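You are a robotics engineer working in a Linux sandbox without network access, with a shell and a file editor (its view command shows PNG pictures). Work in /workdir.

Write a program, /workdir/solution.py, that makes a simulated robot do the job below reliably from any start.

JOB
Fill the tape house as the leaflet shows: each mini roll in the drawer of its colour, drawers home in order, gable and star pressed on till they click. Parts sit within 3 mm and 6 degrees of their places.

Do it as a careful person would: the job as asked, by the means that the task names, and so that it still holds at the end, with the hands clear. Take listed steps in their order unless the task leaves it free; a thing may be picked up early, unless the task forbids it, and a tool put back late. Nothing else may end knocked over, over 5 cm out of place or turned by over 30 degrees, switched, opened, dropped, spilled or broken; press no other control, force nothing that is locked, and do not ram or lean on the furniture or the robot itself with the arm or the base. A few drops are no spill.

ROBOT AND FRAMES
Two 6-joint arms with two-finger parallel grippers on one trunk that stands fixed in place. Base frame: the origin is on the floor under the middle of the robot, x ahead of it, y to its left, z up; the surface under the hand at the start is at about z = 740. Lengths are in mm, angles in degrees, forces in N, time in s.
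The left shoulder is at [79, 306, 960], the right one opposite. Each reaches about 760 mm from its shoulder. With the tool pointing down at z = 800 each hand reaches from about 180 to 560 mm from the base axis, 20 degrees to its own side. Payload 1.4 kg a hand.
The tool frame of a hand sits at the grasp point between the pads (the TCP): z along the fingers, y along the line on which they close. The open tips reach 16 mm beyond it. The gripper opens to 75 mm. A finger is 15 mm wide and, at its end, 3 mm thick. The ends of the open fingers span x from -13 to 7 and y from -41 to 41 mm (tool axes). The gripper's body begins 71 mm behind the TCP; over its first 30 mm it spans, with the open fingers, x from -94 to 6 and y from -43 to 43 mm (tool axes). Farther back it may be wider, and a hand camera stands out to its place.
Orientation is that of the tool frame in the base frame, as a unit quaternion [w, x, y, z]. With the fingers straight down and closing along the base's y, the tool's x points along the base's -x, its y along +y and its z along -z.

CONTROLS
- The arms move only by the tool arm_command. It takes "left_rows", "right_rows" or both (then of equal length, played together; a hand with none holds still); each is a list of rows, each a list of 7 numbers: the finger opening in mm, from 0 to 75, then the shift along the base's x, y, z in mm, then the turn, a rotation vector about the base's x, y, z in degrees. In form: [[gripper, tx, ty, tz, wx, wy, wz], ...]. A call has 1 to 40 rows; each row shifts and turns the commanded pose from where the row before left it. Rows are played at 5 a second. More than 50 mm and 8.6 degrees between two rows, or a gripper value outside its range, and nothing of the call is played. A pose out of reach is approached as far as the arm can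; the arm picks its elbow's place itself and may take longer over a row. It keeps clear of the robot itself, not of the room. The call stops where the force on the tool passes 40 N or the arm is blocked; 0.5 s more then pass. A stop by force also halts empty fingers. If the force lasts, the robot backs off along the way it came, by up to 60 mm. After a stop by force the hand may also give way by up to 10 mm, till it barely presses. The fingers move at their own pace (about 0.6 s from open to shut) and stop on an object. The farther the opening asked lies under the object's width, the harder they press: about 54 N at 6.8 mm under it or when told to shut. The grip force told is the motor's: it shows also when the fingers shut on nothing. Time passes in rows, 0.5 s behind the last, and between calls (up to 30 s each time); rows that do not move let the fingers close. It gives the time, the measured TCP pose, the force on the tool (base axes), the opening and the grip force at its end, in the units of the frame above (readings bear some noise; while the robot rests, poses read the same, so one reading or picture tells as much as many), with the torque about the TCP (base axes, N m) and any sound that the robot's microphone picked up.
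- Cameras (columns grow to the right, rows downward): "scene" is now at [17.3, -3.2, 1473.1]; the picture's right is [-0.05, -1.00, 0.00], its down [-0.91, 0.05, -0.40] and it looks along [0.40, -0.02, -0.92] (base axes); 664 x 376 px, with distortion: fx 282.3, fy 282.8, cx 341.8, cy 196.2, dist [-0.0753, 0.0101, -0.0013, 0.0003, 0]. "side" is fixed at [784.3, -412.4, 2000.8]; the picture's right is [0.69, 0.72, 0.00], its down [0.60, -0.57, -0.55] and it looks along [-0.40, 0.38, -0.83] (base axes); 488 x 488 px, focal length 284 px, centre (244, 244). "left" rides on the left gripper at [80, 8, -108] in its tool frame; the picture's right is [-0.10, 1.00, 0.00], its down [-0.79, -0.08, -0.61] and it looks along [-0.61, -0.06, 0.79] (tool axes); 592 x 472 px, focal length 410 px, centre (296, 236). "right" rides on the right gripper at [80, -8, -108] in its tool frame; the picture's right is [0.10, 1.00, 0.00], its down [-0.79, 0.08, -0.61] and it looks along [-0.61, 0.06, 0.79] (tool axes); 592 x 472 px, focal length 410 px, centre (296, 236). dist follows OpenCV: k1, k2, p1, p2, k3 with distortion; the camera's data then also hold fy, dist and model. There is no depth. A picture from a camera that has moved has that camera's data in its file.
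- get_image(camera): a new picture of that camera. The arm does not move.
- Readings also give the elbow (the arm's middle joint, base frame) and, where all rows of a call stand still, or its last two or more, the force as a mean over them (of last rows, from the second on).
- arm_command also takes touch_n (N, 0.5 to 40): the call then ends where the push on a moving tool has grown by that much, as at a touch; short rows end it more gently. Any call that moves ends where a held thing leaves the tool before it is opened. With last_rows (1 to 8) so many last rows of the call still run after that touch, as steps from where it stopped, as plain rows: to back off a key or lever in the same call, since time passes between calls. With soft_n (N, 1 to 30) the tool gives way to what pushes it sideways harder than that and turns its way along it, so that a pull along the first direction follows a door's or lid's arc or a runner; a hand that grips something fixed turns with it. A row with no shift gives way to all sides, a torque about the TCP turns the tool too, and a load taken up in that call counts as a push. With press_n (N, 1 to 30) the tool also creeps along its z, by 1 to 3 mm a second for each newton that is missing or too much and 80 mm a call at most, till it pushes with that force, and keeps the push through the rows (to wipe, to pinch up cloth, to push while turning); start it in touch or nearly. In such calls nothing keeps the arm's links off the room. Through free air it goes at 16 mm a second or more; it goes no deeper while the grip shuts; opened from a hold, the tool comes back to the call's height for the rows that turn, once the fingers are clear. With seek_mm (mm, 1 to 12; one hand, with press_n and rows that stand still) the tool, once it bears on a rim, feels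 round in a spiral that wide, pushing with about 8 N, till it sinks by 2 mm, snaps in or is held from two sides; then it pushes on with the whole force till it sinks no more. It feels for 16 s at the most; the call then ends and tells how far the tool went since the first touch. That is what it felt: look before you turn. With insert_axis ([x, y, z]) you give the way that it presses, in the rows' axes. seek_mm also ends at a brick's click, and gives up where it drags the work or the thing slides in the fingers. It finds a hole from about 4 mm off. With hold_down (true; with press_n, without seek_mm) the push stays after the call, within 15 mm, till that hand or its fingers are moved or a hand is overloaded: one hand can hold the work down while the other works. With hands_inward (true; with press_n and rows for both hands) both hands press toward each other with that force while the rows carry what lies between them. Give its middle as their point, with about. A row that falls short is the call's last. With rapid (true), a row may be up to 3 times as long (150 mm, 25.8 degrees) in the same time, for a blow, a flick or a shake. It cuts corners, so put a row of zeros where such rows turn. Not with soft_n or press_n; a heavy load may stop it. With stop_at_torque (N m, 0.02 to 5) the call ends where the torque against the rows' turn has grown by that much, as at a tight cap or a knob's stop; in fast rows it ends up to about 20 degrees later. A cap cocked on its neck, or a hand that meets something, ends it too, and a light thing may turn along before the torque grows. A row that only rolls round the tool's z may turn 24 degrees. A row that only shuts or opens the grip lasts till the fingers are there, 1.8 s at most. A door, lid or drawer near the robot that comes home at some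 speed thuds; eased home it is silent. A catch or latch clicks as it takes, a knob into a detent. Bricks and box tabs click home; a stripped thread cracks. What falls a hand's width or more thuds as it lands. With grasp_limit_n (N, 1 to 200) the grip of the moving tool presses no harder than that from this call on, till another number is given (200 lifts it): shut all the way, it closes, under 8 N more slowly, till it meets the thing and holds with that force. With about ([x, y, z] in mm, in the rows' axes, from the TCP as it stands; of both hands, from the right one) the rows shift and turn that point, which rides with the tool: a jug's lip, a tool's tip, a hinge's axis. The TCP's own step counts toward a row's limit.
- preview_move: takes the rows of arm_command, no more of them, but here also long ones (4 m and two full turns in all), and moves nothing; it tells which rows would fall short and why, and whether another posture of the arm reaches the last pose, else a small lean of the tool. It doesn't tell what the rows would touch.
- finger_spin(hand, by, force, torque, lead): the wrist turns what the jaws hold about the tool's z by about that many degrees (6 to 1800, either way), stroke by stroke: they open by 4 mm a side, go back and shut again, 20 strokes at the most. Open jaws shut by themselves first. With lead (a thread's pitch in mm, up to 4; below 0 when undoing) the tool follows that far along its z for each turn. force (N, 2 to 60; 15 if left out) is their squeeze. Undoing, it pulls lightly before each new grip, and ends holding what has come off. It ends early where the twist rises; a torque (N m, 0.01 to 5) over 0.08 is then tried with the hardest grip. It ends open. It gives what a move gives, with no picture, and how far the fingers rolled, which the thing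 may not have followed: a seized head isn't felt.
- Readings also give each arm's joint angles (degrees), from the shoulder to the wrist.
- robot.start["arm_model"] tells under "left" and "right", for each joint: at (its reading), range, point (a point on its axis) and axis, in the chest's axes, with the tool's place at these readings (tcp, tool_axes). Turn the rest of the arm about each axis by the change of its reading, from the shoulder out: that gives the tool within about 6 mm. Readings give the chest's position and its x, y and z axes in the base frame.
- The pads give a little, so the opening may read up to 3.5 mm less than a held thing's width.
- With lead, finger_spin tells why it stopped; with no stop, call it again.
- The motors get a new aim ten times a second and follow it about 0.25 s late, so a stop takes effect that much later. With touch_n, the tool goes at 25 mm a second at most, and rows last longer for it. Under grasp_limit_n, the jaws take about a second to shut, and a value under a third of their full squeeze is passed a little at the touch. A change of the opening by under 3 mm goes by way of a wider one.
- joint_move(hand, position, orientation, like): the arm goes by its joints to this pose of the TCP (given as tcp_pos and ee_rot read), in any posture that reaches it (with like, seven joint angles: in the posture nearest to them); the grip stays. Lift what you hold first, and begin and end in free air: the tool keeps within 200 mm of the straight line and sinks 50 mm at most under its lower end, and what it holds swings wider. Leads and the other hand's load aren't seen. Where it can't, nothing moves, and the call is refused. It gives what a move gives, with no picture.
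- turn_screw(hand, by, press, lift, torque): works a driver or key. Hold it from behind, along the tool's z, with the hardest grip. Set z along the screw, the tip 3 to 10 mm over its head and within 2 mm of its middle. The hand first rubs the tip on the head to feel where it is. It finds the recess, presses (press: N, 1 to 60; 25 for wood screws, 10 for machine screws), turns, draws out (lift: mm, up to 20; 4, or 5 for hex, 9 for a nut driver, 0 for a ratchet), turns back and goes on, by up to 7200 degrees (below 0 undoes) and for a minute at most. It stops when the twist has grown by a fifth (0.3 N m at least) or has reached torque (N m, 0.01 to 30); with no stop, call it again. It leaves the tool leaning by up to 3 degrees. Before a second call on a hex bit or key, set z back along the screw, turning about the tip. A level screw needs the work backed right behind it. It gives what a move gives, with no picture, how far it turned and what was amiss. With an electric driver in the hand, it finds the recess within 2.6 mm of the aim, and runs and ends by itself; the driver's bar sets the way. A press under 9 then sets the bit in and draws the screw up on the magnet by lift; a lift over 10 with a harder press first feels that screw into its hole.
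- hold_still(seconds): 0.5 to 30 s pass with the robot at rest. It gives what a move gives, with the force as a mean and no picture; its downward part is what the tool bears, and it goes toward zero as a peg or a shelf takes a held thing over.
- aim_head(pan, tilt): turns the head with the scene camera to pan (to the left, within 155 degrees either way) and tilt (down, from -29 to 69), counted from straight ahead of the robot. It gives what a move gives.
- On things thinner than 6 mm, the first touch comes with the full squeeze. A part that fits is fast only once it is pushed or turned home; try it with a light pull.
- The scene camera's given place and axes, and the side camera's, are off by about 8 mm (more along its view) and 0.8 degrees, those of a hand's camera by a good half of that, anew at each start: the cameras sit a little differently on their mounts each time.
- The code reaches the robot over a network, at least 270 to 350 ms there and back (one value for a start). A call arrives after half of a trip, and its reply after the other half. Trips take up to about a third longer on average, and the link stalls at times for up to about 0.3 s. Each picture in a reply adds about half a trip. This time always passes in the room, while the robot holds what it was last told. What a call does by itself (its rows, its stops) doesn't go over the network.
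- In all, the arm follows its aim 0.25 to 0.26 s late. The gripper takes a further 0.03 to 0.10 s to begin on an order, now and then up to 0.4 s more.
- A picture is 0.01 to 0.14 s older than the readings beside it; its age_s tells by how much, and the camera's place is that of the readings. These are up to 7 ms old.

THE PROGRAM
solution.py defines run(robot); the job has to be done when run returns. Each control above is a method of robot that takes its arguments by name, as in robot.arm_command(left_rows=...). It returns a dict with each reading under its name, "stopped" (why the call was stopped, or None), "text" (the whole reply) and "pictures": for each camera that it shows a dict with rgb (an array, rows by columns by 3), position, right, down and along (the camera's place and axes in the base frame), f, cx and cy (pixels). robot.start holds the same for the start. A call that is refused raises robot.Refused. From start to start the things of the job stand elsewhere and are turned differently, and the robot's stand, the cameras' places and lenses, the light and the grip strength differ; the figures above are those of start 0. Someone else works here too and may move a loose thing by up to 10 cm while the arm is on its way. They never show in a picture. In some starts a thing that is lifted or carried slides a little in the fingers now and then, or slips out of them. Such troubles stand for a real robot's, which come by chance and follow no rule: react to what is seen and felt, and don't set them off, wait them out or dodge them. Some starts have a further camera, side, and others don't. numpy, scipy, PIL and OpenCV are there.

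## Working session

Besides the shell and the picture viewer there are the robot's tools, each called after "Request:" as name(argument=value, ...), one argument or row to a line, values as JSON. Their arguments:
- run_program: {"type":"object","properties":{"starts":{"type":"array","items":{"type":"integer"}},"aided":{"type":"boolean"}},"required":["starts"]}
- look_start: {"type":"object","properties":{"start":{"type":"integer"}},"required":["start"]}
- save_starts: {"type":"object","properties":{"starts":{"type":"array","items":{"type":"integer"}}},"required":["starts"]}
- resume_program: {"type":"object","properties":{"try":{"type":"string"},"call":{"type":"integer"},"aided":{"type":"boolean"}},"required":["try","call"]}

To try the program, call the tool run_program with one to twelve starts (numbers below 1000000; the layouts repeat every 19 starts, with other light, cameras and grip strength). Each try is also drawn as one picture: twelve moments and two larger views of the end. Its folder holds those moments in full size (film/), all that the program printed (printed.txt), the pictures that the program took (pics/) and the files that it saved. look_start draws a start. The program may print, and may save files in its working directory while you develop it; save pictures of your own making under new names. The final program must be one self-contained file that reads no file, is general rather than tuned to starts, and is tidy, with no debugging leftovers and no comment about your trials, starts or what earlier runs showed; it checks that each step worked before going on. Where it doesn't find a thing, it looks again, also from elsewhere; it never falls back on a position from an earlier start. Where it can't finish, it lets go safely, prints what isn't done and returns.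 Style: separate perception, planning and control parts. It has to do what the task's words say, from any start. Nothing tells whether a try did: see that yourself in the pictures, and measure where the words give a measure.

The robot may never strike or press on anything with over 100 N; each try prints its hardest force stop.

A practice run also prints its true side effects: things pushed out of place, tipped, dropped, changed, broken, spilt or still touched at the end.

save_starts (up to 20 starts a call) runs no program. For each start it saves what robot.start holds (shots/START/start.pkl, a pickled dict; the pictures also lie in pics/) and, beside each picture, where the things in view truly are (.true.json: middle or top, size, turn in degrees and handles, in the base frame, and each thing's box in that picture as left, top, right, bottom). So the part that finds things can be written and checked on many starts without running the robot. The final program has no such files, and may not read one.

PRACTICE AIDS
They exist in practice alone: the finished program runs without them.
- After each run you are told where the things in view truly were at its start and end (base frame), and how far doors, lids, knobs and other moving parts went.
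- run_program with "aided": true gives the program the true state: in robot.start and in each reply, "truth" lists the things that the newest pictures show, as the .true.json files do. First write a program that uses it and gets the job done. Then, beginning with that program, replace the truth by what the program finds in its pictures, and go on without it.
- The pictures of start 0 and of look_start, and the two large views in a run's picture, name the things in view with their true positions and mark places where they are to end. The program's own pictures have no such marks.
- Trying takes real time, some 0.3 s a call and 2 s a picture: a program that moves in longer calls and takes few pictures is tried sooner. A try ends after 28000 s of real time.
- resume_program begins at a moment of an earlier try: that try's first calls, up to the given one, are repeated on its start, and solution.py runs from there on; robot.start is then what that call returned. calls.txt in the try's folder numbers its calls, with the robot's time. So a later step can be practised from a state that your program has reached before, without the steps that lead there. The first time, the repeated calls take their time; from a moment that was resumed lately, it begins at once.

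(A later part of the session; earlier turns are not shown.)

```bash
cd /workdir/dev; cat src/50_world* src/80_survey*; cat e14.py e15.py e9.py; cat rec.py
```

```text
# =============================================================================
# Perception: the things on the table, followed from picture to picture
# =============================================================================

LEAST_SUPPORT = {ROLL: 0.52, DRAWER: 0.46, HOUSE: 0.48, FULL_HOLDER: 0.5, FULL_BLOCK: 0.4, LEAFLET: 0.75,
                 HOLDER: 0.4, BLOCK: 0.4, GABLE: 0.4, STAR: 0.4}
LOST = 5  # A thing that has been missed so often is looked for.
TABLE_SPOTS = box(np.arange(240, 830, 25), np.arange(-725, 726, 25), [TABLE + 12])


class View:
    """A picture, the arm that took it, and the things that have been recognised in it."""

    def __init__(self, world, arm, picture):
        self.world, self.arm, self.picture = world, arm, picture
        self.found = []

    def hands(self):
        back = inverse(self.arm.camera)
        return [part for arm in self.world.arms for part in hand_parts(back @ arm.pose, arm.opening)]

    def screens(self, but=()):
        back = inverse(self.arm.camera)
        return self.hands() + [(thing.shape, back @ thing.pose) for thing in self.world.things
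                               if thing not in but and not thing.missed]

    def guess(self, thing):
        return inverse(self.arm.camera) @ thing.pose

    def rates(self, thing):
        """A thing's step in its own frame, as the camera sees it, for a unit of each unknown."""
        return step_map(inverse(thing.pose)) @ (thing.rates() - self.arm.rates() - self.arm.mount_rates())

    def doubt(self, thing):
        return self.world.estimate.doubt(self.rates(thing))

    def measurement(self, thing, sighting):
        rates, miss, noise = sighting.measurement(self.guess(thing))
        return rates @ self.rates(thing), miss, noise

    def coverage(self, thing):
        """About how many pixels of a thing's edges lie in the picture."""
        points = carry(self.guess(thing), thing.shape.points[::3])
        inside = self.picture.sees(points, ()) & (points[:, 2] < SIGHT + 100)
        return thing.shape.solids.radius * (inside * self.picture.focal / points[:, 2]).mean()

    def white(self):
        """The tint of the table, which is nearly grey."""
        points = carry(inverse(self.arm.camera), TABLE_SPOTS)
        points = points[self.picture.sees(points, self.screens())]
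        colours = self.picture.at(self.picture.rgb, self.picture.pixels(points)) if len(points) else np.zeros((0, 3))
        colours = colours[colours.max(axis=1) < 250]
        return np.median(-np.diff(np.log(colours + 8.0)), axis=0) if len(colours) > 10 else np.zeros(2)


class World:
    """Keeps the list of things, and brings it up to date with each picture."""

    def __init__(self):
        self.estimate = Estimate()
        self.arms, self.things, self.spare_slots = [], [], []
        self.unseen = np.ones(len(TABLE_SPOTS))
        self.rims = {}

    def create(self, shape):
        slot = self.spare_slots.pop() if self.spare_slots else self.estimate.add(np.zeros(6), np.zeros(6))
        self.things.append(Thing(shape, self.estimate, slot))
        return self.things[-1]

    def remove(self, thing):
        for borne in self.borne_by(thing):
            self.remove(borne)
        self.things.remove(thing)
        self.spare_slots.append(thing.slot)

    def borne_by(self, bearer):
        return [thing for thing in self.things if thing.bearer is bearer]

    def family(self, thing):
        """A thing and all that it bears."""
        return [thing, *(member for borne in self.borne_by(thing) for member in self.family(borne))]

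    def shows(self, thing):
        """Whether the last picture showed a thing, or else the part that stands in it."""
        return any(member.sighting for member in (self.family(thing) if thing.shape in (HOLDER, BLOCK) else [thing]))

    def sought_as(self, thing):
        """The shape by which a thing is found anew."""
        full = [shape for shape, (stand, _, _) in STANDS.items() if stand is thing.shape]
        return full[0] if full and self.borne_by(thing) else thing.shape

    def of(self, shape):
        return [thing for thing in self.things if thing.shape is shape]

    def observe(self, arm, picture, wanted=()):
        """Follows the known things in a picture, and searches it for missed things and for the wanted shapes."""
        view = View(self, arm, picture)
        arm.forget_wander()
        for thing in self.things:
            thing.sighting = None
        sizes = {thing: view.coverage(thing) * (0.3 if thing.shape in SMALL and thing.root.shape is HOUSE else 1)
                 for thing in self.things}
        for thing in sorted(self.things, key=sizes.get, reverse=True)[:10]:
            if sizes[thing] > 3:
                self.follow(view, thing)
        missed = [self.sought_as(thing) for thing in self.things if thing.missed and not thing.bearer]
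        for shape in FINDERS:
            if shape in (*wanted, *missed):
                self.discover(view, shape)
        if wanted and not any(thing.name for thing in self.things):
            self.note_rim(view)
        if wanted:
            points = carry(inverse(arm.camera), TABLE_SPOTS)
            self.unseen *= 1 - 0.8 * plainness(points) * covered(picture, points, view.screens())
        for thing in list(self.things):
            if thing in self.things and not (thing.name or thing.bearer) and thing.missed >= min(3, thing.seen):
                self.remove(thing)
        return view

    def note_rim(self, view):
        side = view.arm.chain.side
        rim = find_rim(view.picture, view.arm.camera, view.picture.silhouettes(view.hands(), 12), side)
        if rim[0] > max(4.0, 0.7 * self.rims.get(side, [0])[0]):
            self.rims[side] = rim

    def inside_rims(self, points):
        """How far points are from the table's sides, beyond which there may be walls."""
        ways = [side * (offset + slant * points[..., 0] - points[..., 1])
                for side, (_, offset, slant) in self.rims.items()]
        return np.min(ways + [np.full(points.shape[:-1], 1000.0)], axis=0)

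    def calibrate(self, arm, picture):
        """Learns how the camera sits on its mount, from where the empty fingers show."""
        shape = joined(*((FINGERS[side], shift(y=side * arm.opening / 2)) for side in FINGERS))
        rates = -step_map(inverse(arm.pose)) @ arm.mount_rates()
        guess = inverse(arm.mount)
        sighting = Sighting(picture, shape, guess, self.estimate.doubt(rates), ())
        if sighting.support > 0.4:
            own, miss, noise = sighting.measurement(guess)
            self.estimate.absorb(own @ rates, miss, noise)
        return sighting.support > 0.4

    def follow(self, view, thing):
        shape = self.sought_as(thing)
        guess, doubt = view.guess(thing), view.doubt(thing)
        screens = view.screens(but=self.family(thing) if shape in STANDS else [thing])
        if np.trace(doubt[:2, :2]) > 14.0 ** 2:
            return
        sighting = Sighting(view.picture, shape, guess, doubt, screens)
        if sighting.share < 0.18 and len(sighting.shown) < (30 if thing.bearer else 70):
            return
        least = LEAST_SUPPORT[shape]
        plain = (sighting.share > 0.45 or len(sighting.shown) > 150) and sighting.distance < 0.85 * SIGHT
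        if (plain or thing.root in self.arms) and sighting.support < least + 0.15:
            second = Sighting(view.picture, shape, guess, doubt + np.diag(thing.apparent(thing.play) ** 2), screens)
            if second.support > max(least, sighting.support + 0.1):
                sighting = second
                thing.loosen(thing.play)
        lopsided = sighting.balance < 0.4 * least and (thing.shape in SMALL or sighting.support < least + 0.05)
        if sighting.support < (least - 0.12 if plain or thing.root in self.arms else least) or lopsided:
            thing.missed += plain
            return
        if thing.shape is HOUSE and not thing.name:
            twin = Sighting(view.picture, HOUSE, FINDERS[HOUSE].twins(sighting.pose)[1], doubt, screens)
            if twin.support * twin.evidence > 1.1 * sighting.support * sighting.evidence:
                return self.remove(thing)
        if self.estimate.surprise(*view.measurement(thing, sighting)) > 30:
            if not plain and thing.root not in self.arms:
                return
            self.estimate.loosen(view.arm.slot[ArmModel.WANDER], 2 * ArmModel.WANDER_SPREAD)
            thing.loosen(thing.play / 4 + floating(0.3, 0.3) * bool(thing.bearer))
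        self.accept(view, thing, sighting)

    def accept(self, view, thing, sighting):
        self.estimate.absorb(*view.measurement(thing, sighting))
        thing.sighting, thing.seen, thing.missed = sighting, thing.seen + 1, 0
        view.found.append(thing)
        if thing.bearer or thing.shape not in SMALL:
            return
        colour = sighting.colour()
        if colour is not None and sighting.share > 0.4:
            thing.tints.append(-np.diff(colour) - view.white)
        if thing.shape is DRAWER:
            thing.knob_votes += sighting.knob_votes()
            thing.spin(90 * thing.knob_votes.argmax())

    def discover(self, view, shape):
        finder, picture = FINDERS[shape], view.picture
        hidden = picture.silhouettes(view.hands(), 12)
        hidden |= picture.silhouettes([(thing.shape, view.guess(thing)) for thing in view.found], 2)
        back = inverse(view.arm.camera)
        for candidate in back @ np.reshape(finder.candidates(picture, view.arm.camera, hidden), (-1, 4, 4)):
            place = self.on_table(view.arm.camera, candidate, finder)
            if any(overlapping(shape, place, other.shape, other.pose) for other in view.found):
                continue
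            thing = self.create(shape)
            sighting = self.first_sighting(view, thing, place, finder)
            if sighting is None:
                self.remove(thing)
                continue
            self.accept(view, thing, sighting)
            if shape in STANDS:
                thing.shape, part, seat = STANDS[shape]
                view.found.append(self.create(part))
                view.found[-1].put(thing, seat, floating(0.3, 0.3), floating(0.5, 1.0))
            self.identify(view, thing)
            if shape not in SMALL:
                break

    @staticmethod
    def on_table(camera, seen, finder):
        """The pose on the table that shows its outline where a pose in the camera's frame does."""
        place = camera @ seen @ finder.middle
        ray = carry(place, (0, 0, finder.level)) - camera[:3, 3]
        spot = camera[:3, 3] + ray * (TABLE + finder.level - camera[2, 3]) / ray[2]
        return upright(*spot[:2], TABLE, yaw_of(place)) @ inverse(finder.middle)

    def first_sighting(self, view, thing, place, finder):
        """Fits a newly created thing near a candidate's place; None unless it plainly is there."""
        shape, tries = thing.shape, []
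        screens = view.hands() + [(other.shape, view.guess(other)) for other in self.things if other is not thing
                                  and not other.missed and (other in view.found or other.shape is not shape)]
        loose = sliding(150.0, 0.0 if shape is ROLL else 0.5 * finder.yaws[1])
        for twin in finder.twins(place)[:2 if shape in (HOUSE, FULL_HOLDER) else 1]:
            thing.put(None, twin, loose)
            doubt, guess = view.doubt(thing), view.guess(thing)
            middle = finder.middle @ shift(z=finder.level)
            ray = (guess @ middle)[:3, 3] @ guess[:3, :3]
            across = np.linalg.svd(ray[None])[2][1:] @ step_map(inverse(middle))[:3]
            noise = ((2.0 if shape is FULL_HOLDER else 0.8) * finder.cell) ** 2 * np.eye(2)
            doubt -= doubt @ across.T @ np.linalg.solve(across @ doubt @ across.T + noise, across @ doubt)
            tries.append((Sighting(view.picture, shape, guess, doubt, screens), twin))
        sighting, twin = max(tries, key=lambda one: one[0].support * one[0].evidence)
        least = LEAST_SUPPORT[shape] + 0.7 * max(0.0, 0.55 - sighting.share)
        if sighting.support < least or sighting.balance < 0.7 * least or sighting.share < 0.3:
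            return None
        thing.put(None, self.on_table(view.arm.camera, sighting.pose, finder), loose * (1, 1, 1, 1, 1, 3))
        return sighting if self.estimate.surprise(*view.measurement(thing, sighting)) < 25 else None

    def identify(self, view, new):
        """If a discovered thing is one that is already listed, that one takes its place."""
        others = sorted((thing for thing in self.of(new.shape) if thing is not new),
                        key=lambda thing: gap(thing.pose, new.pose))
        old = next((thing for thing in others if thing.colour == new.colour
                    or gap(thing.pose, new.pose) < 22 and not thing.bearer), None)
        if old is None and (new.colour or new.shape not in SMALL) and not any(thing.name for thing in others):
            return
        if old and old not in view.found and old.root not in self.arms:
            same = self.merge(old, new)
            if same or old.missed or not old.name or not old.bearer and gap(old.pose, new.pose) < 130:
                old.slot, new.slot = new.slot, old.slot
                old.bearer, old.seat, old.play, old.knob_votes = None, new.seat, new.play, new.knob_votes
                old.sighting, old.seen, old.missed = new.sighting, old.seen * same + 1, 0
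                old.tints = old.tints * same + new.tints
                view.found.append(old)
        self.remove(new)
        view.found[:] = [thing for thing in view.found if thing in self.things]

    def merge(self, old, new):
        """Takes two things as standing at the same place, if that is believable."""
        rates = (step_map(pose(-new.pose[:3, 3])) @ (new.rates() - old.rates()))[:2]
        measurement = rates, (old.pose - new.pose)[:2, 3], 1.5 ** 2 * np.eye(2)
        if old.bearer or self.estimate.surprise(*measurement) > 16:
            return False
        self.estimate.absorb(*measurement)
        new.knob_votes += np.roll(old.knob_votes, -round((yaw_of(new.pose) - yaw_of(old.pose)) / 90))
        if new.shape is DRAWER:
            new.spin(90 * new.knob_votes.argmax())
        return True

    def coloured(self, shape):
        """The surest thing of a shape for each colour that has been found."""
        return {thing.colour: thing for thing in sorted(self.of(shape), key=lambda thing: thing.seen)}


def plainness(points):
    """How well small things can be made out at points in a camera's frame, from 0 to 1."""
    return (2.0 - points[..., 2] / (0.5 * SIGHT)).clip(0, 1)


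def covered(picture, points, screens):
    """Which spots on the table a picture shows, with some room around them."""
    pixels = picture.pixels(points)
    margin = 30 * picture.focal / points[:, 2:].clip(20)
    inside = ((pixels > margin) & (pixels < picture.size - margin)).all(axis=1)
    return inside & picture.sees(points, screens)


def overlapping(shape, place, other_shape, other_place):
    """Whether two things could not both stand where they do."""
    points = carry(inverse(other_place) @ place, shape.skin)
    return other_shape.bulk.distance(points).min() < -5.0
# =============================================================================
# The job: finding the kit
# =============================================================================

LARGE = ((LEAFLET, LEAFLET), (FULL_HOLDER, HOLDER), (FULL_BLOCK, BLOCK), (HOUSE, HOUSE))


def missing_shapes(world):
    """The shapes of which not all things have been found for certain."""
    small = [shape for shape in SMALL
             if sum(thing.seen > 1 for colour, thing in world.coloured(shape).items() if colour) < len(COLOURS)]
    return small + [shape for shape, part in LARGE
                    if not any(thing.seen > (shape is not LEAFLET) for thing in world.of(part))]


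def first_looks(world, arm):
    """Calibrates an arm's camera, and looks for the table's rim and the leaflet from well above all things."""
    world.calibrate(arm, arm.picture())
    arm.set_grip(0.0)
    picture = arm.picture()
    world.calibrate(arm, picture)
    world.observe(arm, picture, missing_shapes(world))
    side = arm.chain.side
    above = upright(*arm.chain.shoulder[:2], 990.0, -12.0 * side) @ shift(290.0)
    for yaw in (30.0, 50.0):
        if side not in world.rims:
            arm.travel(above @ pointing(side * yaw, 5.0), alone=False)
            arm.look(*missing_shapes(world))
    arm.travel(shift(60.0, -70.0 * side) @ above @ pointing(-8.0 * side, 28.0), alone=False)
    arm.look(*missing_shapes(world))


def spots_near(place, radius):
    return np.linalg.norm(TABLE_SPOTS[:, :2] - place[:2, 3], axis=1) < radius


def look_around(world, weights, wanted):
    """Takes the picture that shows most of the weighted table spots."""
    weights = weights * (world.inside_rims(TABLE_SPOTS) > 15)
    arm, tool, shown = best_view(world, weights, highest_only=not world.of(LEAFLET))
    world.unseen *= 1 - 0.4 * shown
    other = world.arms[arm is world.arms[0]]
    with contextlib.suppress(NoWay):
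        arm.travel(tool, alone=gap(other.pose, tool) < 330)
        arm.look(*wanted)


def survey(world):
    """Looks over the table until the whole kit is known, and names its parts."""
    for arm in world.arms:
        first_looks(world, arm)
    for _ in range(30):
        if not missing_shapes(world):
            break
        unsure = sum(spots_near(thing.pose, 40) for thing in world.things if thing.seen < 2)
        look_around(world, world.unseen * (1 + 4 * unsure), missing_shapes(world))
    else:
        raise Trouble("not all parts of the kit can be found")
    kit = {(shape, colour): thing for shape in SMALL for colour, thing in world.coloured(shape).items() if colour}
    for shape in (HOUSE, HOLDER, BLOCK, LEAFLET):
        kit[shape] = max(world.of(shape), key=lambda thing: thing.seen)
    kit.update({part.shape: part for stand in (HOLDER, BLOCK) for part in world.borne_by(kit[stand])})
    for key, thing in kit.items():
        thing.name = thing.colour or NOUNS[key]
    for thing in list(world.things):
        if not thing.name and not thing.bearer:
            world.remove(thing)
    return kit


def find(world, thing):
    """Looks for a thing that has gone missing, from where it was last seen outward."""
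    world.unseen[:] = 1.0
    for count in range(14):
        if not thing.missed:
            return
        near = sum(spots_near(thing.pose, radius) for radius in (45, 110, 110 + 25 * count ** 1.5))
        look_around(world, world.unseen * near ** 2, [world.sought_as(thing)])
    if thing.missed:
        raise Trouble(f"the {thing} cannot be found")
def main(robot):
    trace('carry_out','slide','pick','set_down','drop_in','centre','Entry.run','push_home','clasp','release','Job.fill','Job.stow','find','lose','Job.make_way','Job.fetch','Job.bring_house','Job.mount','Job.put_back','Fitting.run')
    W=World();L,R=[Arm(robot,h,W) for h in('left','right')]
    J=Job(W);K=J.kit;dump(W,'world.pkl')
    if GATHER: J.persist(J.gather)
    J.persist(J.bring_house)
    for c in COLOURS[:NC]: J.persist(J.stow,c)
    J.persist(J.mount,K[GABLE],K[HOUSE]);J.persist(J.put_back,K[HOLDER])
    J.persist(J.mount,K[STAR],K[GABLE]);J.persist(J.put_back,K[BLOCK])
NC=0
GATHER=0
TRIES=2
def main(robot):
    trace('carry_out','slide','pick','set_down','drop_in','centre','Entry.run','push_home','clasp','release','Job.fill','Job.stow','find','lose','Job.make_way','Job.fetch','Job.bring_house','Job.mount','Job.put_back','Fitting.run')
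    W=World();L,R=[Arm(robot,h,W) for h in('left','right')]
    J=Job(W);K=J.kit;dump(W,'world.pkl')
    J.persist(J.bring_house)
    def attempt(*a):
        try: J.persist(*a);return True
        except Trouble as e: print('FAILED',a[0].__name__,e)
    cs=[c for c in COLOURS if all(handy(W,J.house,K[s,c]) and graspable(W,K[s,c]) for s in SMALL)]
    for c in cs[:2]: attempt(J.stow,c)
    ok=attempt(J.mount,K[GABLE],K[HOUSE]);attempt(J.put_back,K[HOLDER])
    if ok: attempt(J.mount,K[STAR],K[GABLE]);attempt(J.put_back,K[BLOCK])
    for a in W.arms: a.park()
TRIES=1
def main(robot):
    trace('carry_out','slide','pick','set_down','drop_in','Entry.run','push_home','clasp','release','Job.fill','Job.stow','find','lose','Job.make_way','Job.fetch','Job.bring_house')
    W=World();L,R=[Arm(robot,h,W) for h in('left','right')]
    J=Job(W);dump(W,'world.pkl');J.persist(J.gather);J.persist(J.bring_house)
    for c in COLOURS[:NC]: J.persist(J.stow,c)
NC=8
TRIES=2


# ---- dev only: recorder ----
import pickle, time, traceback, zlib
np.set_printoptions(precision=1, suppress=True, linewidth=200)
class Rec:
    def __init__(s, robot):
        s.robot = robot; s.start = robot.start; s.Refused = robot.Refused; s.n = 0; s.t = 0
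        s.f = open('log.pkl', 'wb'); s.out = open('notes.txt', 'w'); s.put('start', {}, robot.start)
    def put(s, name, kw, r):
        d = {k: v for k, v in r.items() if k not in ('arm_model', 'pictures')}
        d['pictures'] = {c: {k: (zlib.crc32(np.ascontiguousarray(v).tobytes()) if k == 'rgb' else v) for k, v in p.items()} for c, p in r.get('pictures', {}).items()}
        s.last = r; s.t = r.get('t', s.t)
        pickle.dump((name, kw, d), s.f); s.f.flush()
    def note(s, *a):
        print('[%d %.0f]' % (s.n, s.t), *a, file=s.out, flush=True)
    def __getattr__(s, name):
        def call(**kw):
            r = getattr(s.robot, name)(**kw); s.n += 1; s.put(name, kw, r); return r
        return call
def true_pose(t):
    return upright(t['centre'][0], t['centre'][1], 740, t['yaw'] + 90.) @ shift({'little drawer': 6, 'plywood house': -41.7}.get(t['name'], 0))
def run(robot):
    global REC, note
    REC = robot if hasattr(type(robot), 'note') else Rec(robot); note = REC.note
    try: main(REC)
    except Exception:
        note(traceback.format_exc()); print(traceback.format_exc().splitlines()[-1])
    print('calls', REC.n, 't', REC.t, 'cpu %.0f' % time.process_time())
def dump(world, name):
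    pickle.dump(([(NOUNS[t.shape],t.pose,t.seen,t.colour,t.knob_votes) for t in world.things],[a.faults for a in world.arms],world.rims),open(name,'wb'))
def _short(a):
    if isinstance(a,Thing): return str(a)
    if isinstance(a,Arm): return a.name
    if isinstance(a,Move): return 'Move(%s c%.0f w%.0f tilt%.0f -> %s yaw%.0f %s)'%(a.arm.name,a.cost,a.grasp.width,180-lean_of(a.grasp.seat),a.goal[:2,3].round(),yaw_of(a.goal),[str(b) for b in a.blockers])
    if isinstance(a,Grasp): return 'Grasp(w%.0f tilt%.0f)'%(a.width,180-lean_of(a.seat))
    return a if isinstance(a,(str,int,float)) else ''
def _traced(name,f):
    def g(*a,**k):
        note(name,*[s for s in map(_short,a) if s!=''])
        return f(*a,**k)
    return g
def trace(*names):
    for n in names:
        if '.' in n: c,m=n.split('.');setattr(globals()[c],m,_traced(m,getattr(globals()[c],m)))
        else: globals()[n]=_traced(n,globals()[n])
_watch=watch
def watch(arm,*things):
    try: _watch(arm,*things)
    finally: note('   see',*['%s %s m%d%s'%(t,'%.2f/%.2f'%(t.sighting.support,t.sighting.share) if t.sighting else None,t.missed,' '+str(to_step(inverse(t.seat)@t.place)) if t.bearer else '') for t in things])
_straight=Arm.straight
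def straight(s,*goals,**k):
    r=_straight(s,*goals,**k);e=to_step(pose(-goals[-1][:3,3])@s.pose@inverse(goals[-1])@pose(goals[-1][:3,3]))
    note('   str err',e,'w%.1f'%s.opening,*[l for l in r['text'].split('\n') if 'sound' in l.lower() or 'click' in l.lower()]);return r
Arm.straight=straight
_Tinit=Trouble.__init__
def _ti(s,*a): note('!!',*a);_Tinit(s,*a)
Trouble.__init__=_ti
_nudge=Arm.nudge
def nudge(s,goal,spot,lever):
    e=lambda:(carry(s.pose,spot)-carry(goal,spot));a=s.aim;b=e();_nudge(s,goal,spot,lever);note('   nudge',b,'->',e(),'J',[k+1 for k in range(6) if abs(s.aim-a)[k]>1e-6])
Arm.nudge=nudge
_feel=Entry.feel
def feel(s,*st):
    r=_feel(s,*st);note('   feel',st[-1],'-> %.1f'%r[0],np.array(r[1]));return r
Entry.feel=feel
_press=Arm.press
def press(s,tool,spot,force):
    r=_press(s,tool,spot,force);note('   press',force,'F',s.force,'|'.join(l for l in r['text'].split('\n') if not l.startswith(('left','right','chest','head','t:'))));return r
Arm.press=press
_flook=Fitting.look
def flook(s):
    try: _flook(s)
    finally: note('   fit',to_step(inverse(s.bearer.pose@s.seat)@s.part.pose))
Fitting.look=flook
_off=off_aim
def off_aim(r):
    note('   off_aim',_off(r));return _off(r)
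```

```bash
cd /workdir/dev; cat mk.sh; time python3 mock.py e14.py 2>&1 | tail -25; sh mk.sh e14.py; wc -l ../solution.py
```

```text
cd /workdir; (for f in dev/src/*.py; do cat $f; echo; echo; done; for f in rec.py "$@"; do cat dev/$f; done) > solution.py; python3 -c "import solution" && rm -rf __pycache__
L0/0 cpu9 carry3 slide4 stow2 !!0  []
L1/0 cpu8 carry4 slide3 stow2 !!0  []
L2/0 cpu7 carry3 slide3 stow2 !!0  []
L3/0 cpu8 carry3 slide3 stow2 !!0  []
L4/0 cpu15 carry7 slide5 stow2 !!0  []
L5/0 cpu8 carry4 slide3 stow2 !!0  []
L6/0 cpu12 carry5 slide6 stow2 !!0  []
L7/0 cpu5 carry1 slide3 stow2 !!0  []
L8/0 cpu9 carry4 slide4 stow2 !!0  []
L9/0 cpu5 carry1 slide3 stow2 !!0  []
L10/0 cpu10 carry7 slide6 stow2 !!0  []
L11/0 cpu6 carry2 slide3 stow2 !!0  []
L12/0 cpu6 carry2 slide3 stow2 !!0  []
L13/0 cpu8 carry4 slide4 stow2 !!0  []
L14/0 cpu5 carry2 slide3 stow2 !!0  []
L15/0 cpu10 carry3 slide4 stow2 !!0  []
L16/0 cpu3 carry0 slide3 stow2 !!0  []
L17/0 cpu7 carry3 slide3 stow2 !!0  []
L18/0 cpu6 carry2 slide3 stow2 !!0  []
2812 ../solution.py
real	1m16.928s
user	2m22.839s
sys	0m2.599s
```

Request:
run_program(
  starts=[0,2,5,6,7,9,11,16],
  aided=true,
)

```text
start 0: the program ran to its end; ended at 593 s after 317 calls; force stops 0; side effects: house gable is still touched; picture: runs/020_start0/film.png
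truly, at the start (base frame, mm): plywood house middle [416.0, -197.0, 787.0], turned -172.0 degrees; little drawer middle [561.0, -436.0, 753.0], turned 163.0 degrees; mini roll middle [573.0, 64.0, 747.0], turned -144.0 degrees; little drawer middle [443.0, -83.0, 753.0], turned 162.0 degrees; mini roll middle [592.0, -512.0, 747.0], turned -65.0 degrees; little drawer middle [550.0, -354.0, 753.0], turned -2.0 degrees; mini roll middle [357.0, -62.0, 747.0], turned -58.0 degrees; little drawer middle [479.0, 152.0, 753.0], turned -55.0 degrees; mini roll middle [359.0, 8.0, 747.0], turned -136.0 degrees; little drawer middle [377.0, -381.0, 753.0], turned 93.0 degrees; mini roll middle [668.0, -73.0, 747.0], turned -14.0 degrees; little drawer middle [404.0, 308.0, 753.0], turned 84.0 degrees; mini roll middle [553.0, 388.0, 747.0], turned -67.0 degrees; little drawer middle [677.0, 403.0, 753.0], turned 53.0 degrees; mini roll middle [318.0, -548.0, 747.0], turned -20.0 degrees; little drawer middle [461.0, -329.0, 753.0], turned -165.0 degrees
truly, at the end (base frame, mm): plywood house middle [425.0, -50.0, 800.0], turned -86.0 degrees; little drawer middle [561.0, -436.0, 753.0], turned 163.0 degrees; mini roll middle [573.0, 64.0, 747.0], turned -144.0 degrees; little drawer middle [317.0, 215.0, 753.0], turned -90.0 degrees; mini roll middle [592.0, -512.0, 747.0], turned -65.0 degrees; little drawer middle [550.0, -354.0, 753.0], turned -2.0 degrees; mini roll middle [357.0, -62.0, 747.0], turned -58.0 degrees; little drawer middle [441.0, 215.0, 753.0], turned -90.0 degrees; mini roll middle [359.0, 8.0, 747.0], turned -136.0 degrees; little drawer middle [377.0, -381.0, 753.0], turned 93.0 degrees; mini roll middle [668.0, -73.0, 747.0], turned -14.0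 degrees; little drawer middle [404.0, 308.0, 753.0], turned 84.0 degrees; mini roll middle [472.0, 341.0, 747.0], turned -67.0 degrees; little drawer middle [677.0, 403.0, 753.0], turned 53.0 degrees; mini roll middle [318.0, -548.0, 747.0], turned -20.0 degrees; little drawer middle [461.0, -329.0, 753.0], turned -165.0 degrees
<run_path>.Trouble: the left arm stopped: stopped in row 23 (left hand): the arm was blocked; the commanded pose is now the measured one
calls 317 t 592.6 cpu 88

start 2: the program ran to its end; ended at 464 s after 264 calls; force stops 0; side effects: house gable is still touched; picture: runs/020_start2/film.png
truly, at the start (base frame, mm): plywood house middle [493.0, -89.0, 787.0], turned -90.0 degrees; little drawer middle [753.0, -357.0, 753.0], turned 167.0 degrees; mini roll middle [352.0, 157.0, 747.0], turned 130.0 degrees; little drawer middle [513.0, 98.0, 753.0], turned 73.0 degrees; mini roll middle [556.0, -425.0, 747.0], turned 24.0 degrees; little drawer middle [539.0, -305.0, 753.0], turned -44.0 degrees; mini roll middle [458.0, 399.0, 747.0], turned -55.0 degrees; little drawer middle [752.0, 283.0, 753.0], turned -164.0 degrees; mini roll middle [463.0, 288.0, 747.0], turned -58.0 degrees; little drawer middle [334.0, -389.0, 753.0], turned -37.0 degrees; mini roll middle [591.0, -82.0, 747.0], turned -48.0 degrees; little drawer middle [349.0, 19.0, 753.0], turned 64.0 degrees; mini roll middle [393.0, 92.0, 747.0], turned 29.0 degrees; little drawer middle [545.0, 323.0, 753.0], turned -34.0 degrees; mini roll middle [306.0, -158.0, 747.0], turned 19.0 degrees; little drawer middle [603.0, -558.0, 753.0], turned -18.0 degrees
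truly, at the end (base frame, mm): plywood house middle [444.0, 33.0, 796.0], turned 93.0 degrees; little drawer middle [753.0, -357.0, 753.0], turned 167.0 degrees; mini roll middle [352.0, 157.0, 747.0], turned 130.0 degrees; little drawer middle [365.0, 326.0, 753.0], turned -89.0 degrees; mini roll middle [556.0, -425.0, 747.0], turned 24.0 degrees; little drawer middle [539.0, -305.0, 753.0], turned -44.0 degrees; mini roll middle [458.0, 399.0, 747.0], turned -55.0 degrees; little drawer middle [752.0, 283.0, 753.0], turned -164.0 degrees; mini roll middle [463.0, 288.0, 747.0], turned -58.0 degrees; little drawer middle [334.0, -389.0, 753.0], turned -37.0 degrees; mini roll middle [591.0, -82.0, 747.0], turned -48.0 degrees; little drawer middle [299.0, 244.0, 753.0], turned 1.0 degrees; mini roll middle [400.0, 224.0, 747.0], turned 29.0 degrees; little drawer middle [540.0, 377.0, 753.0], turned -89.0 degrees; mini roll middle [276.0, -200.0, 747.0], turned 19.0 degrees; little drawer middle [603.0, -558.0, 753.0], turned -18.0 degrees
<run_path>.Trouble: the house does not show where it should
calls 264 t 461.0 cpu 64

start 5: the program ran to its end; ended at 421 s after 209 calls; force stops 0; side effects: house gable is still touched; picture: runs/020_start5/film.png
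truly, at the start (base frame, mm): plywood house middle [551.0, -44.0, 787.0], turned -84.0 degrees; little drawer middle [674.0, -507.0, 753.0], turned 115.0 degrees; mini roll middle [309.0, 247.0, 747.0], turned 150.0 degrees; little drawer middle [443.0, 11.0, 753.0], turned -28.0 degrees; mini roll middle [464.0, -282.0, 747.0], turned -57.0 degrees; little drawer middle [586.0, -479.0, 753.0], turned 83.0 degrees; mini roll middle [585.0, 124.0, 747.0], turned -120.0 degrees; little drawer middle [520.0, 281.0, 753.0], turned 20.0 degrees; mini roll middle [335.0, 172.0, 747.0], turned -49.0 degrees; little drawer middle [431.0, -512.0, 753.0], turned -86.0 degrees; mini roll middle [554.0, -398.0, 747.0], turned -133.0 degrees; little drawer middle [303.0, 64.0, 753.0], turned -123.0 degrees; mini roll middle [395.0, 358.0, 747.0], turned -127.0 degrees; little drawer middle [490.0, 170.0, 753.0], turned -150.0 degrees; mini roll middle [625.0, -401.0, 747.0], turned -160.0 degrees; little drawer middle [480.0, -399.0, 753.0], turned 92.0 degrees
truly, at the end (base frame, mm): plywood house middle [486.0, 12.0, 787.0], turned -89.0 degrees; little drawer middle [674.0, -507.0, 753.0], turned 115.0 degrees; mini roll middle [309.0, 247.0, 747.0], turned 150.0 degrees; little drawer middle [403.0, 251.0, 753.0], turned 179.0 degrees; mini roll middle [464.0, -282.0, 747.0], turned -57.0 degrees; little drawer middle [586.0, -479.0, 753.0], turned 83.0 degrees; mini roll middle [585.0, 124.0, 747.0], turned -120.0 degrees; little drawer middle [302.0, 373.0, 753.0], turned -150.0 degrees; mini roll middle [335.0, 172.0, 747.0], turned -49.0 degrees; little drawer middle [431.0, -512.0, 753.0], turned -86.0 degrees; mini roll middle [554.0, -398.0, 747.0], turned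 -133.0 degrees; little drawer middle [303.0, 64.0, 753.0], turned -123.0 degrees; mini roll middle [395.0, 358.0, 747.0], turned -127.0 degrees; little drawer middle [343.0, -202.0, 753.0], turned -121.0 degrees; mini roll middle [625.0, -401.0, 747.0], turned -160.0 degrees; little drawer middle [480.0, -399.0, 753.0], turned 92.0 degrees
<run_path>.Trouble: the fingers did not close on the gable's rest as they should
calls 209 t 420.4 cpu 68

start 6: the program ran to its end; ended at 199 s after 100 calls; force stops 0; side effects: none; picture: runs/020_start6/film.png
truly, at the start (base frame, mm): plywood house middle [456.0, 120.0, 787.0], turned 27.0 degrees; little drawer middle [591.0, -156.0, 753.0], turned -101.0 degrees; mini roll middle [459.0, 560.0, 747.0], turned 23.0 degrees; little drawer middle [703.0, 85.0, 753.0], turned -7.0 degrees; mini roll middle [409.0, -38.0, 747.0], turned 99.0 degrees; little drawer middle [507.0, -57.0, 753.0], turned -106.0 degrees; mini roll middle [582.0, 613.0, 747.0], turned -87.0 degrees; little drawer middle [434.0, 425.0, 753.0], turned -102.0 degrees; mini roll middle [624.0, 112.0, 747.0], turned 6.0 degrees; little drawer middle [691.0, -267.0, 753.0], turned 142.0 degrees; mini roll middle [345.0, -107.0, 747.0], turned -68.0 degrees; little drawer middle [593.0, 281.0, 753.0], turned 89.0 degrees; mini roll middle [466.0, 349.0, 747.0], turned 36.0 degrees; little drawer middle [323.0, 270.0, 753.0], turned -165.0 degrees; mini roll middle [402.0, -231.0, 747.0], turned -27.0 degrees; little drawer middle [320.0, -274.0, 753.0], turned 34.0 degrees
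truly, at the end (base frame, mm): plywood house middle [483.0, 30.0, 787.0], turned -87.0 degrees; mini roll middle [459.0, 560.0, 747.0], turned 23.0 degrees; little drawer middle [703.0, 85.0, 753.0], turned -7.0 degrees; mini roll middle [409.0, -38.0, 747.0], turned 99.0 degrees; little drawer middle [493.0, -221.0, 753.0], turned -89.0 degrees; mini roll middle [582.0, 613.0, 747.0], turned -87.0 degrees; little drawer middle [434.0, 425.0, 753.0], turned -102.0 degrees; little drawer middle [691.0, -267.0, 753.0], turned 142.0 degrees; mini roll middle [345.0, -107.0, 747.0], turned -68.0 degrees; little drawer middle [419.0, 284.0, 753.0], turned -180.0 degrees; mini roll middle [466.0, 349.0, 747.0], turned 36.0 degrees; little drawer middle [323.0, 270.0, 753.0], turned -165.0 degrees; mini roll middle [402.0, -231.0, 747.0], turned -27.0 degrees; little drawer middle [320.0, -274.0, 753.0], turned 34.0 degrees; mini roll middle [432.0, -385.0, 747.0], turned 30.0 degrees; gable middle [684.0, 474.0, 788.0], turned -141.0 degrees
<run_path>.Trouble: the gable's rest does not show where it should
calls 100 t 197.8 cpu 32

start 7: the program ran to its end; ended at 164 s after 83 calls; force stops 0; side effects: none; picture: runs/020_start7/film.png
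truly, at the start (base frame, mm): plywood house middle [533.0, -153.0, 787.0], turned -84.0 degrees; little drawer middle [641.0, -261.0, 753.0], turned 118.0 degrees; mini roll middle [535.0, 258.0, 747.0], turned 63.0 degrees; little drawer middle [551.0, 130.0, 753.0], turned 103.0 degrees; mini roll middle [377.0, -318.0, 747.0], turned 55.0 degrees; little drawer middle [334.0, -493.0, 753.0], turned -38.0 degrees; mini roll middle [371.0, 38.0, 747.0], turned 158.0 degrees; little drawer middle [365.0, -135.0, 753.0], turned -59.0 degrees; mini roll middle [614.0, 282.0, 747.0], turned 86.0 degrees; little drawer middle [664.0, -458.0, 753.0], turned 21.0 degrees; mini roll middle [431.0, -544.0, 747.0], turned -130.0 degrees; little drawer middle [440.0, 211.0, 753.0], turned -103.0 degrees; mini roll middle [396.0, 325.0, 747.0], turned 61.0 degrees; little drawer middle [642.0, -168.0, 753.0], turned 39.0 degrees; mini roll middle [479.0, -651.0, 747.0], turned 174.0 degrees; little drawer middle [562.0, -434.0, 753.0], turned -107.0 degrees
truly, at the end (base frame, mm): plywood house middle [480.0, 19.0, 787.0], turned -90.0 degrees; little drawer middle [641.0, -261.0, 753.0], turned 118.0 degrees; mini roll middle [535.0, 258.0, 747.0], turned 63.0 degrees; little drawer middle [348.0, 249.0, 753.0], turned 1.0 degrees; mini roll middle [377.0, -318.0, 747.0], turned 55.0 degrees; little drawer middle [334.0, -493.0, 753.0], turned -38.0 degrees; mini roll middle [371.0, 38.0, 747.0], turned 158.0 degrees; little drawer middle [365.0, -135.0, 753.0], turned -59.0 degrees; mini roll middle [614.0, 282.0, 747.0], turned 86.0 degrees; little drawer middle [664.0, -458.0, 753.0], turned 21.0 degrees; mini roll middle [431.0, -544.0, 747.0], turned -130.0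 degrees; little drawer middle [440.0, 211.0, 753.0], turned -103.0 degrees; mini roll middle [396.0, 325.0, 747.0], turned 61.0 degrees; little drawer middle [642.0, -168.0, 753.0], turned 39.0 degrees; mini roll middle [479.0, -651.0, 747.0], turned 174.0 degrees; little drawer middle [562.0, -434.0, 753.0], turned -107.0 degrees
<run_path>.Trouble: the gable's rest does not show where it should
calls 83 t 162.5 cpu 29

start 9: the program ran to its end; ended at 332 s after 170 calls; force stops 0; side effects: none; picture: runs/020_start9/film.png
truly, at the start (base frame, mm): plywood house middle [425.0, -76.0, 787.0], turned -179.0 degrees; little drawer middle [516.0, -343.0, 753.0], turned -151.0 degrees; mini roll middle [384.0, 83.0, 747.0], turned 99.0 degrees; little drawer middle [556.0, 63.0, 753.0], turned 81.0 degrees; mini roll middle [441.0, -490.0, 747.0], turned 18.0 degrees; little drawer middle [625.0, -263.0, 753.0], turned 172.0 degrees; mini roll middle [624.0, -64.0, 747.0], turned 30.0 degrees; little drawer middle [517.0, 268.0, 753.0], turned -73.0 degrees; mini roll middle [406.0, 152.0, 747.0], turned 57.0 degrees; little drawer middle [668.0, -503.0, 753.0], turned 40.0 degrees; mini roll middle [372.0, -245.0, 747.0], turned 150.0 degrees; little drawer middle [311.0, 210.0, 753.0], turned -23.0 degrees; mini roll middle [404.0, 447.0, 747.0], turned -91.0 degrees; little drawer middle [773.0, 218.0, 753.0], turned -80.0 degrees; mini roll middle [456.0, -177.0, 747.0], turned 38.0 degrees; little drawer middle [294.0, -370.0, 753.0], turned 144.0 degrees
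truly, at the end (base frame, mm): plywood house middle [495.0, -5.0, 787.0], turned -93.0 degrees; little drawer middle [516.0, -343.0, 753.0], turned -151.0 degrees; mini roll middle [384.0, 83.0, 747.0], turned 99.0 degrees; little drawer middle [384.0, 314.0, 753.0], turned -91.0 degrees; mini roll middle [441.0, -490.0, 747.0], turned 18.0 degrees; little drawer middle [625.0, -263.0, 753.0], turned 172.0 degrees; mini roll middle [624.0, -64.0, 747.0], turned 30.0 degrees; little drawer middle [462.0, 387.0, 753.0], turned -91.0 degrees; mini roll middle [406.0, 152.0, 747.0], turned 57.0 degrees; little drawer middle [668.0, -503.0, 753.0], turned 40.0 degrees; mini roll middle [372.0, -245.0, 747.0], turned 150.0 degrees; little drawer middle [311.0, 210.0, 753.0], turned -23.0 degrees; mini roll middle [404.0, 447.0, 747.0], turned -91.0 degrees; little drawer middle [773.0, 218.0, 753.0], turned -80.0 degrees; mini roll middle [456.0, -177.0, 747.0], turned 38.0 degrees; little drawer middle [294.0, -370.0, 753.0], turned 144.0 degrees
<run_path>.Trouble: the gable's rest does not show where it should
calls 170 t 330.5 cpu 51

start 11: the program ran to its end; ended at 396 s after 195 calls; force stops 0; side effects: none; picture: runs/020_start11/film.png
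truly, at the start (base frame, mm): plywood house middle [559.0, -91.0, 787.0], turned -87.0 degrees; little drawer middle [391.0, -140.0, 753.0], turned -32.0 degrees; mini roll middle [519.0, 196.0, 747.0], turned -155.0 degrees; little drawer middle [444.0, 396.0, 753.0], turned 90.0 degrees; mini roll middle [468.0, -208.0, 747.0], turned -169.0 degrees; little drawer middle [389.0, -621.0, 753.0], turned -48.0 degrees; mini roll middle [665.0, 41.0, 747.0], turned -139.0 degrees; little drawer middle [394.0, 200.0, 753.0], turned 20.0 degrees; mini roll middle [377.0, 12.0, 747.0], turned -136.0 degrees; little drawer middle [677.0, -416.0, 753.0], turned 94.0 degrees; mini roll middle [318.0, -225.0, 747.0], turned -164.0 degrees; little drawer middle [668.0, -143.0, 753.0], turned 14.0 degrees; mini roll middle [455.0, 67.0, 747.0], turned -19.0 degrees; little drawer middle [557.0, 419.0, 753.0], turned 86.0 degrees; mini roll middle [279.0, -430.0, 747.0], turned -165.0 degrees; little drawer middle [548.0, -416.0, 753.0], turned -126.0 degrees
truly, at the end (base frame, mm): plywood house middle [487.0, 14.0, 787.0], turned -90.0 degrees; little drawer middle [391.0, -140.0, 753.0], turned -32.0 degrees; mini roll middle [519.0, 196.0, 747.0], turned -155.0 degrees; little drawer middle [444.0, 396.0, 753.0], turned 90.0 degrees; mini roll middle [468.0, -208.0, 747.0], turned -169.0 degrees; little drawer middle [389.0, -621.0, 753.0], turned -48.0 degrees; mini roll middle [665.0, 41.0, 747.0], turned -139.0 degrees; little drawer middle [394.0, 200.0, 753.0], turned 20.0 degrees; mini roll middle [377.0, 12.0, 747.0], turned -136.0 degrees; little drawer middle [677.0, -416.0, 753.0], turned 94.0 degrees; mini roll middle [318.0, -225.0, 747.0], turned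 -164.0 degrees; little drawer middle [668.0, -143.0, 753.0], turned 14.0 degrees; mini roll middle [477.0, 251.0, 747.0], turned -19.0 degrees; little drawer middle [557.0, 419.0, 753.0], turned 86.0 degrees; mini roll middle [279.0, -430.0, 747.0], turned -165.0 degrees; little drawer middle [548.0, -416.0, 753.0], turned -126.0 degrees
<run_path>.Trouble: the gable's rest cannot be found
calls 195 t 395.5 cpu 73

start 16: the program ran to its end; ended at 322 s after 170 calls; force stops 0; side effects: none; picture: runs/020_start16/film.png
truly, at the start (base frame, mm): plywood house middle [533.0, 36.0, 787.0], turned -90.0 degrees; little drawer middle [421.0, -328.0, 753.0], turned -132.0 degrees; mini roll middle [286.0, 476.0, 747.0], turned -157.0 degrees; little drawer middle [299.0, 142.0, 753.0], turned -161.0 degrees; mini roll middle [433.0, -143.0, 747.0], turned -153.0 degrees; little drawer middle [394.0, -468.0, 753.0], turned -107.0 degrees; mini roll middle [434.0, 137.0, 747.0], turned -175.0 degrees; little drawer middle [661.0, 5.0, 753.0], turned 138.0 degrees; mini roll middle [407.0, 71.0, 747.0], turned -125.0 degrees; little drawer middle [546.0, -438.0, 753.0], turned -167.0 degrees; mini roll middle [680.0, 150.0, 747.0], turned 25.0 degrees; little drawer middle [364.0, 368.0, 753.0], turned -92.0 degrees; mini roll middle [725.0, 265.0, 747.0], turned 125.0 degrees; little drawer middle [475.0, 440.0, 753.0], turned 60.0 degrees; mini roll middle [659.0, -183.0, 747.0], turned 6.0 degrees; little drawer middle [666.0, -263.0, 753.0], turned 158.0 degrees
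truly, at the end (base frame, mm): plywood house middle [506.0, 29.0, 787.0], turned -90.0 degrees; little drawer middle [421.0, -328.0, 753.0], turned -132.0 degrees; mini roll middle [286.0, 476.0, 747.0], turned -157.0 degrees; little drawer middle [299.0, 142.0, 753.0], turned -161.0 degrees; mini roll middle [433.0, -143.0, 747.0], turned -153.0 degrees; little drawer middle [394.0, -468.0, 753.0], turned -107.0 degrees; mini roll middle [417.0, 228.0, 747.0], turned -144.0 degrees; little drawer middle [661.0, 5.0, 753.0], turned 138.0 degrees; mini roll middle [407.0, 71.0, 747.0], turned -125.0 degrees; little drawer middle [546.0, -438.0, 753.0], turned -167.0 degrees; mini roll middle [680.0, 150.0, 747.0], turned 25.0 degrees; little drawer middle [364.0, 368.0, 753.0], turned -92.0 degrees; mini roll middle [725.0, 265.0, 747.0], turned 125.0 degrees; little drawer middle [475.0, 440.0, 753.0], turned 60.0 degrees; mini roll middle [659.0, -183.0, 747.0], turned 6.0 degrees; little drawer middle [666.0, -263.0, 753.0], turned 158.0 degrees
<run_path>.Trouble: the gable's rest cannot be found
calls 170 t 321.7 cpu 67
```

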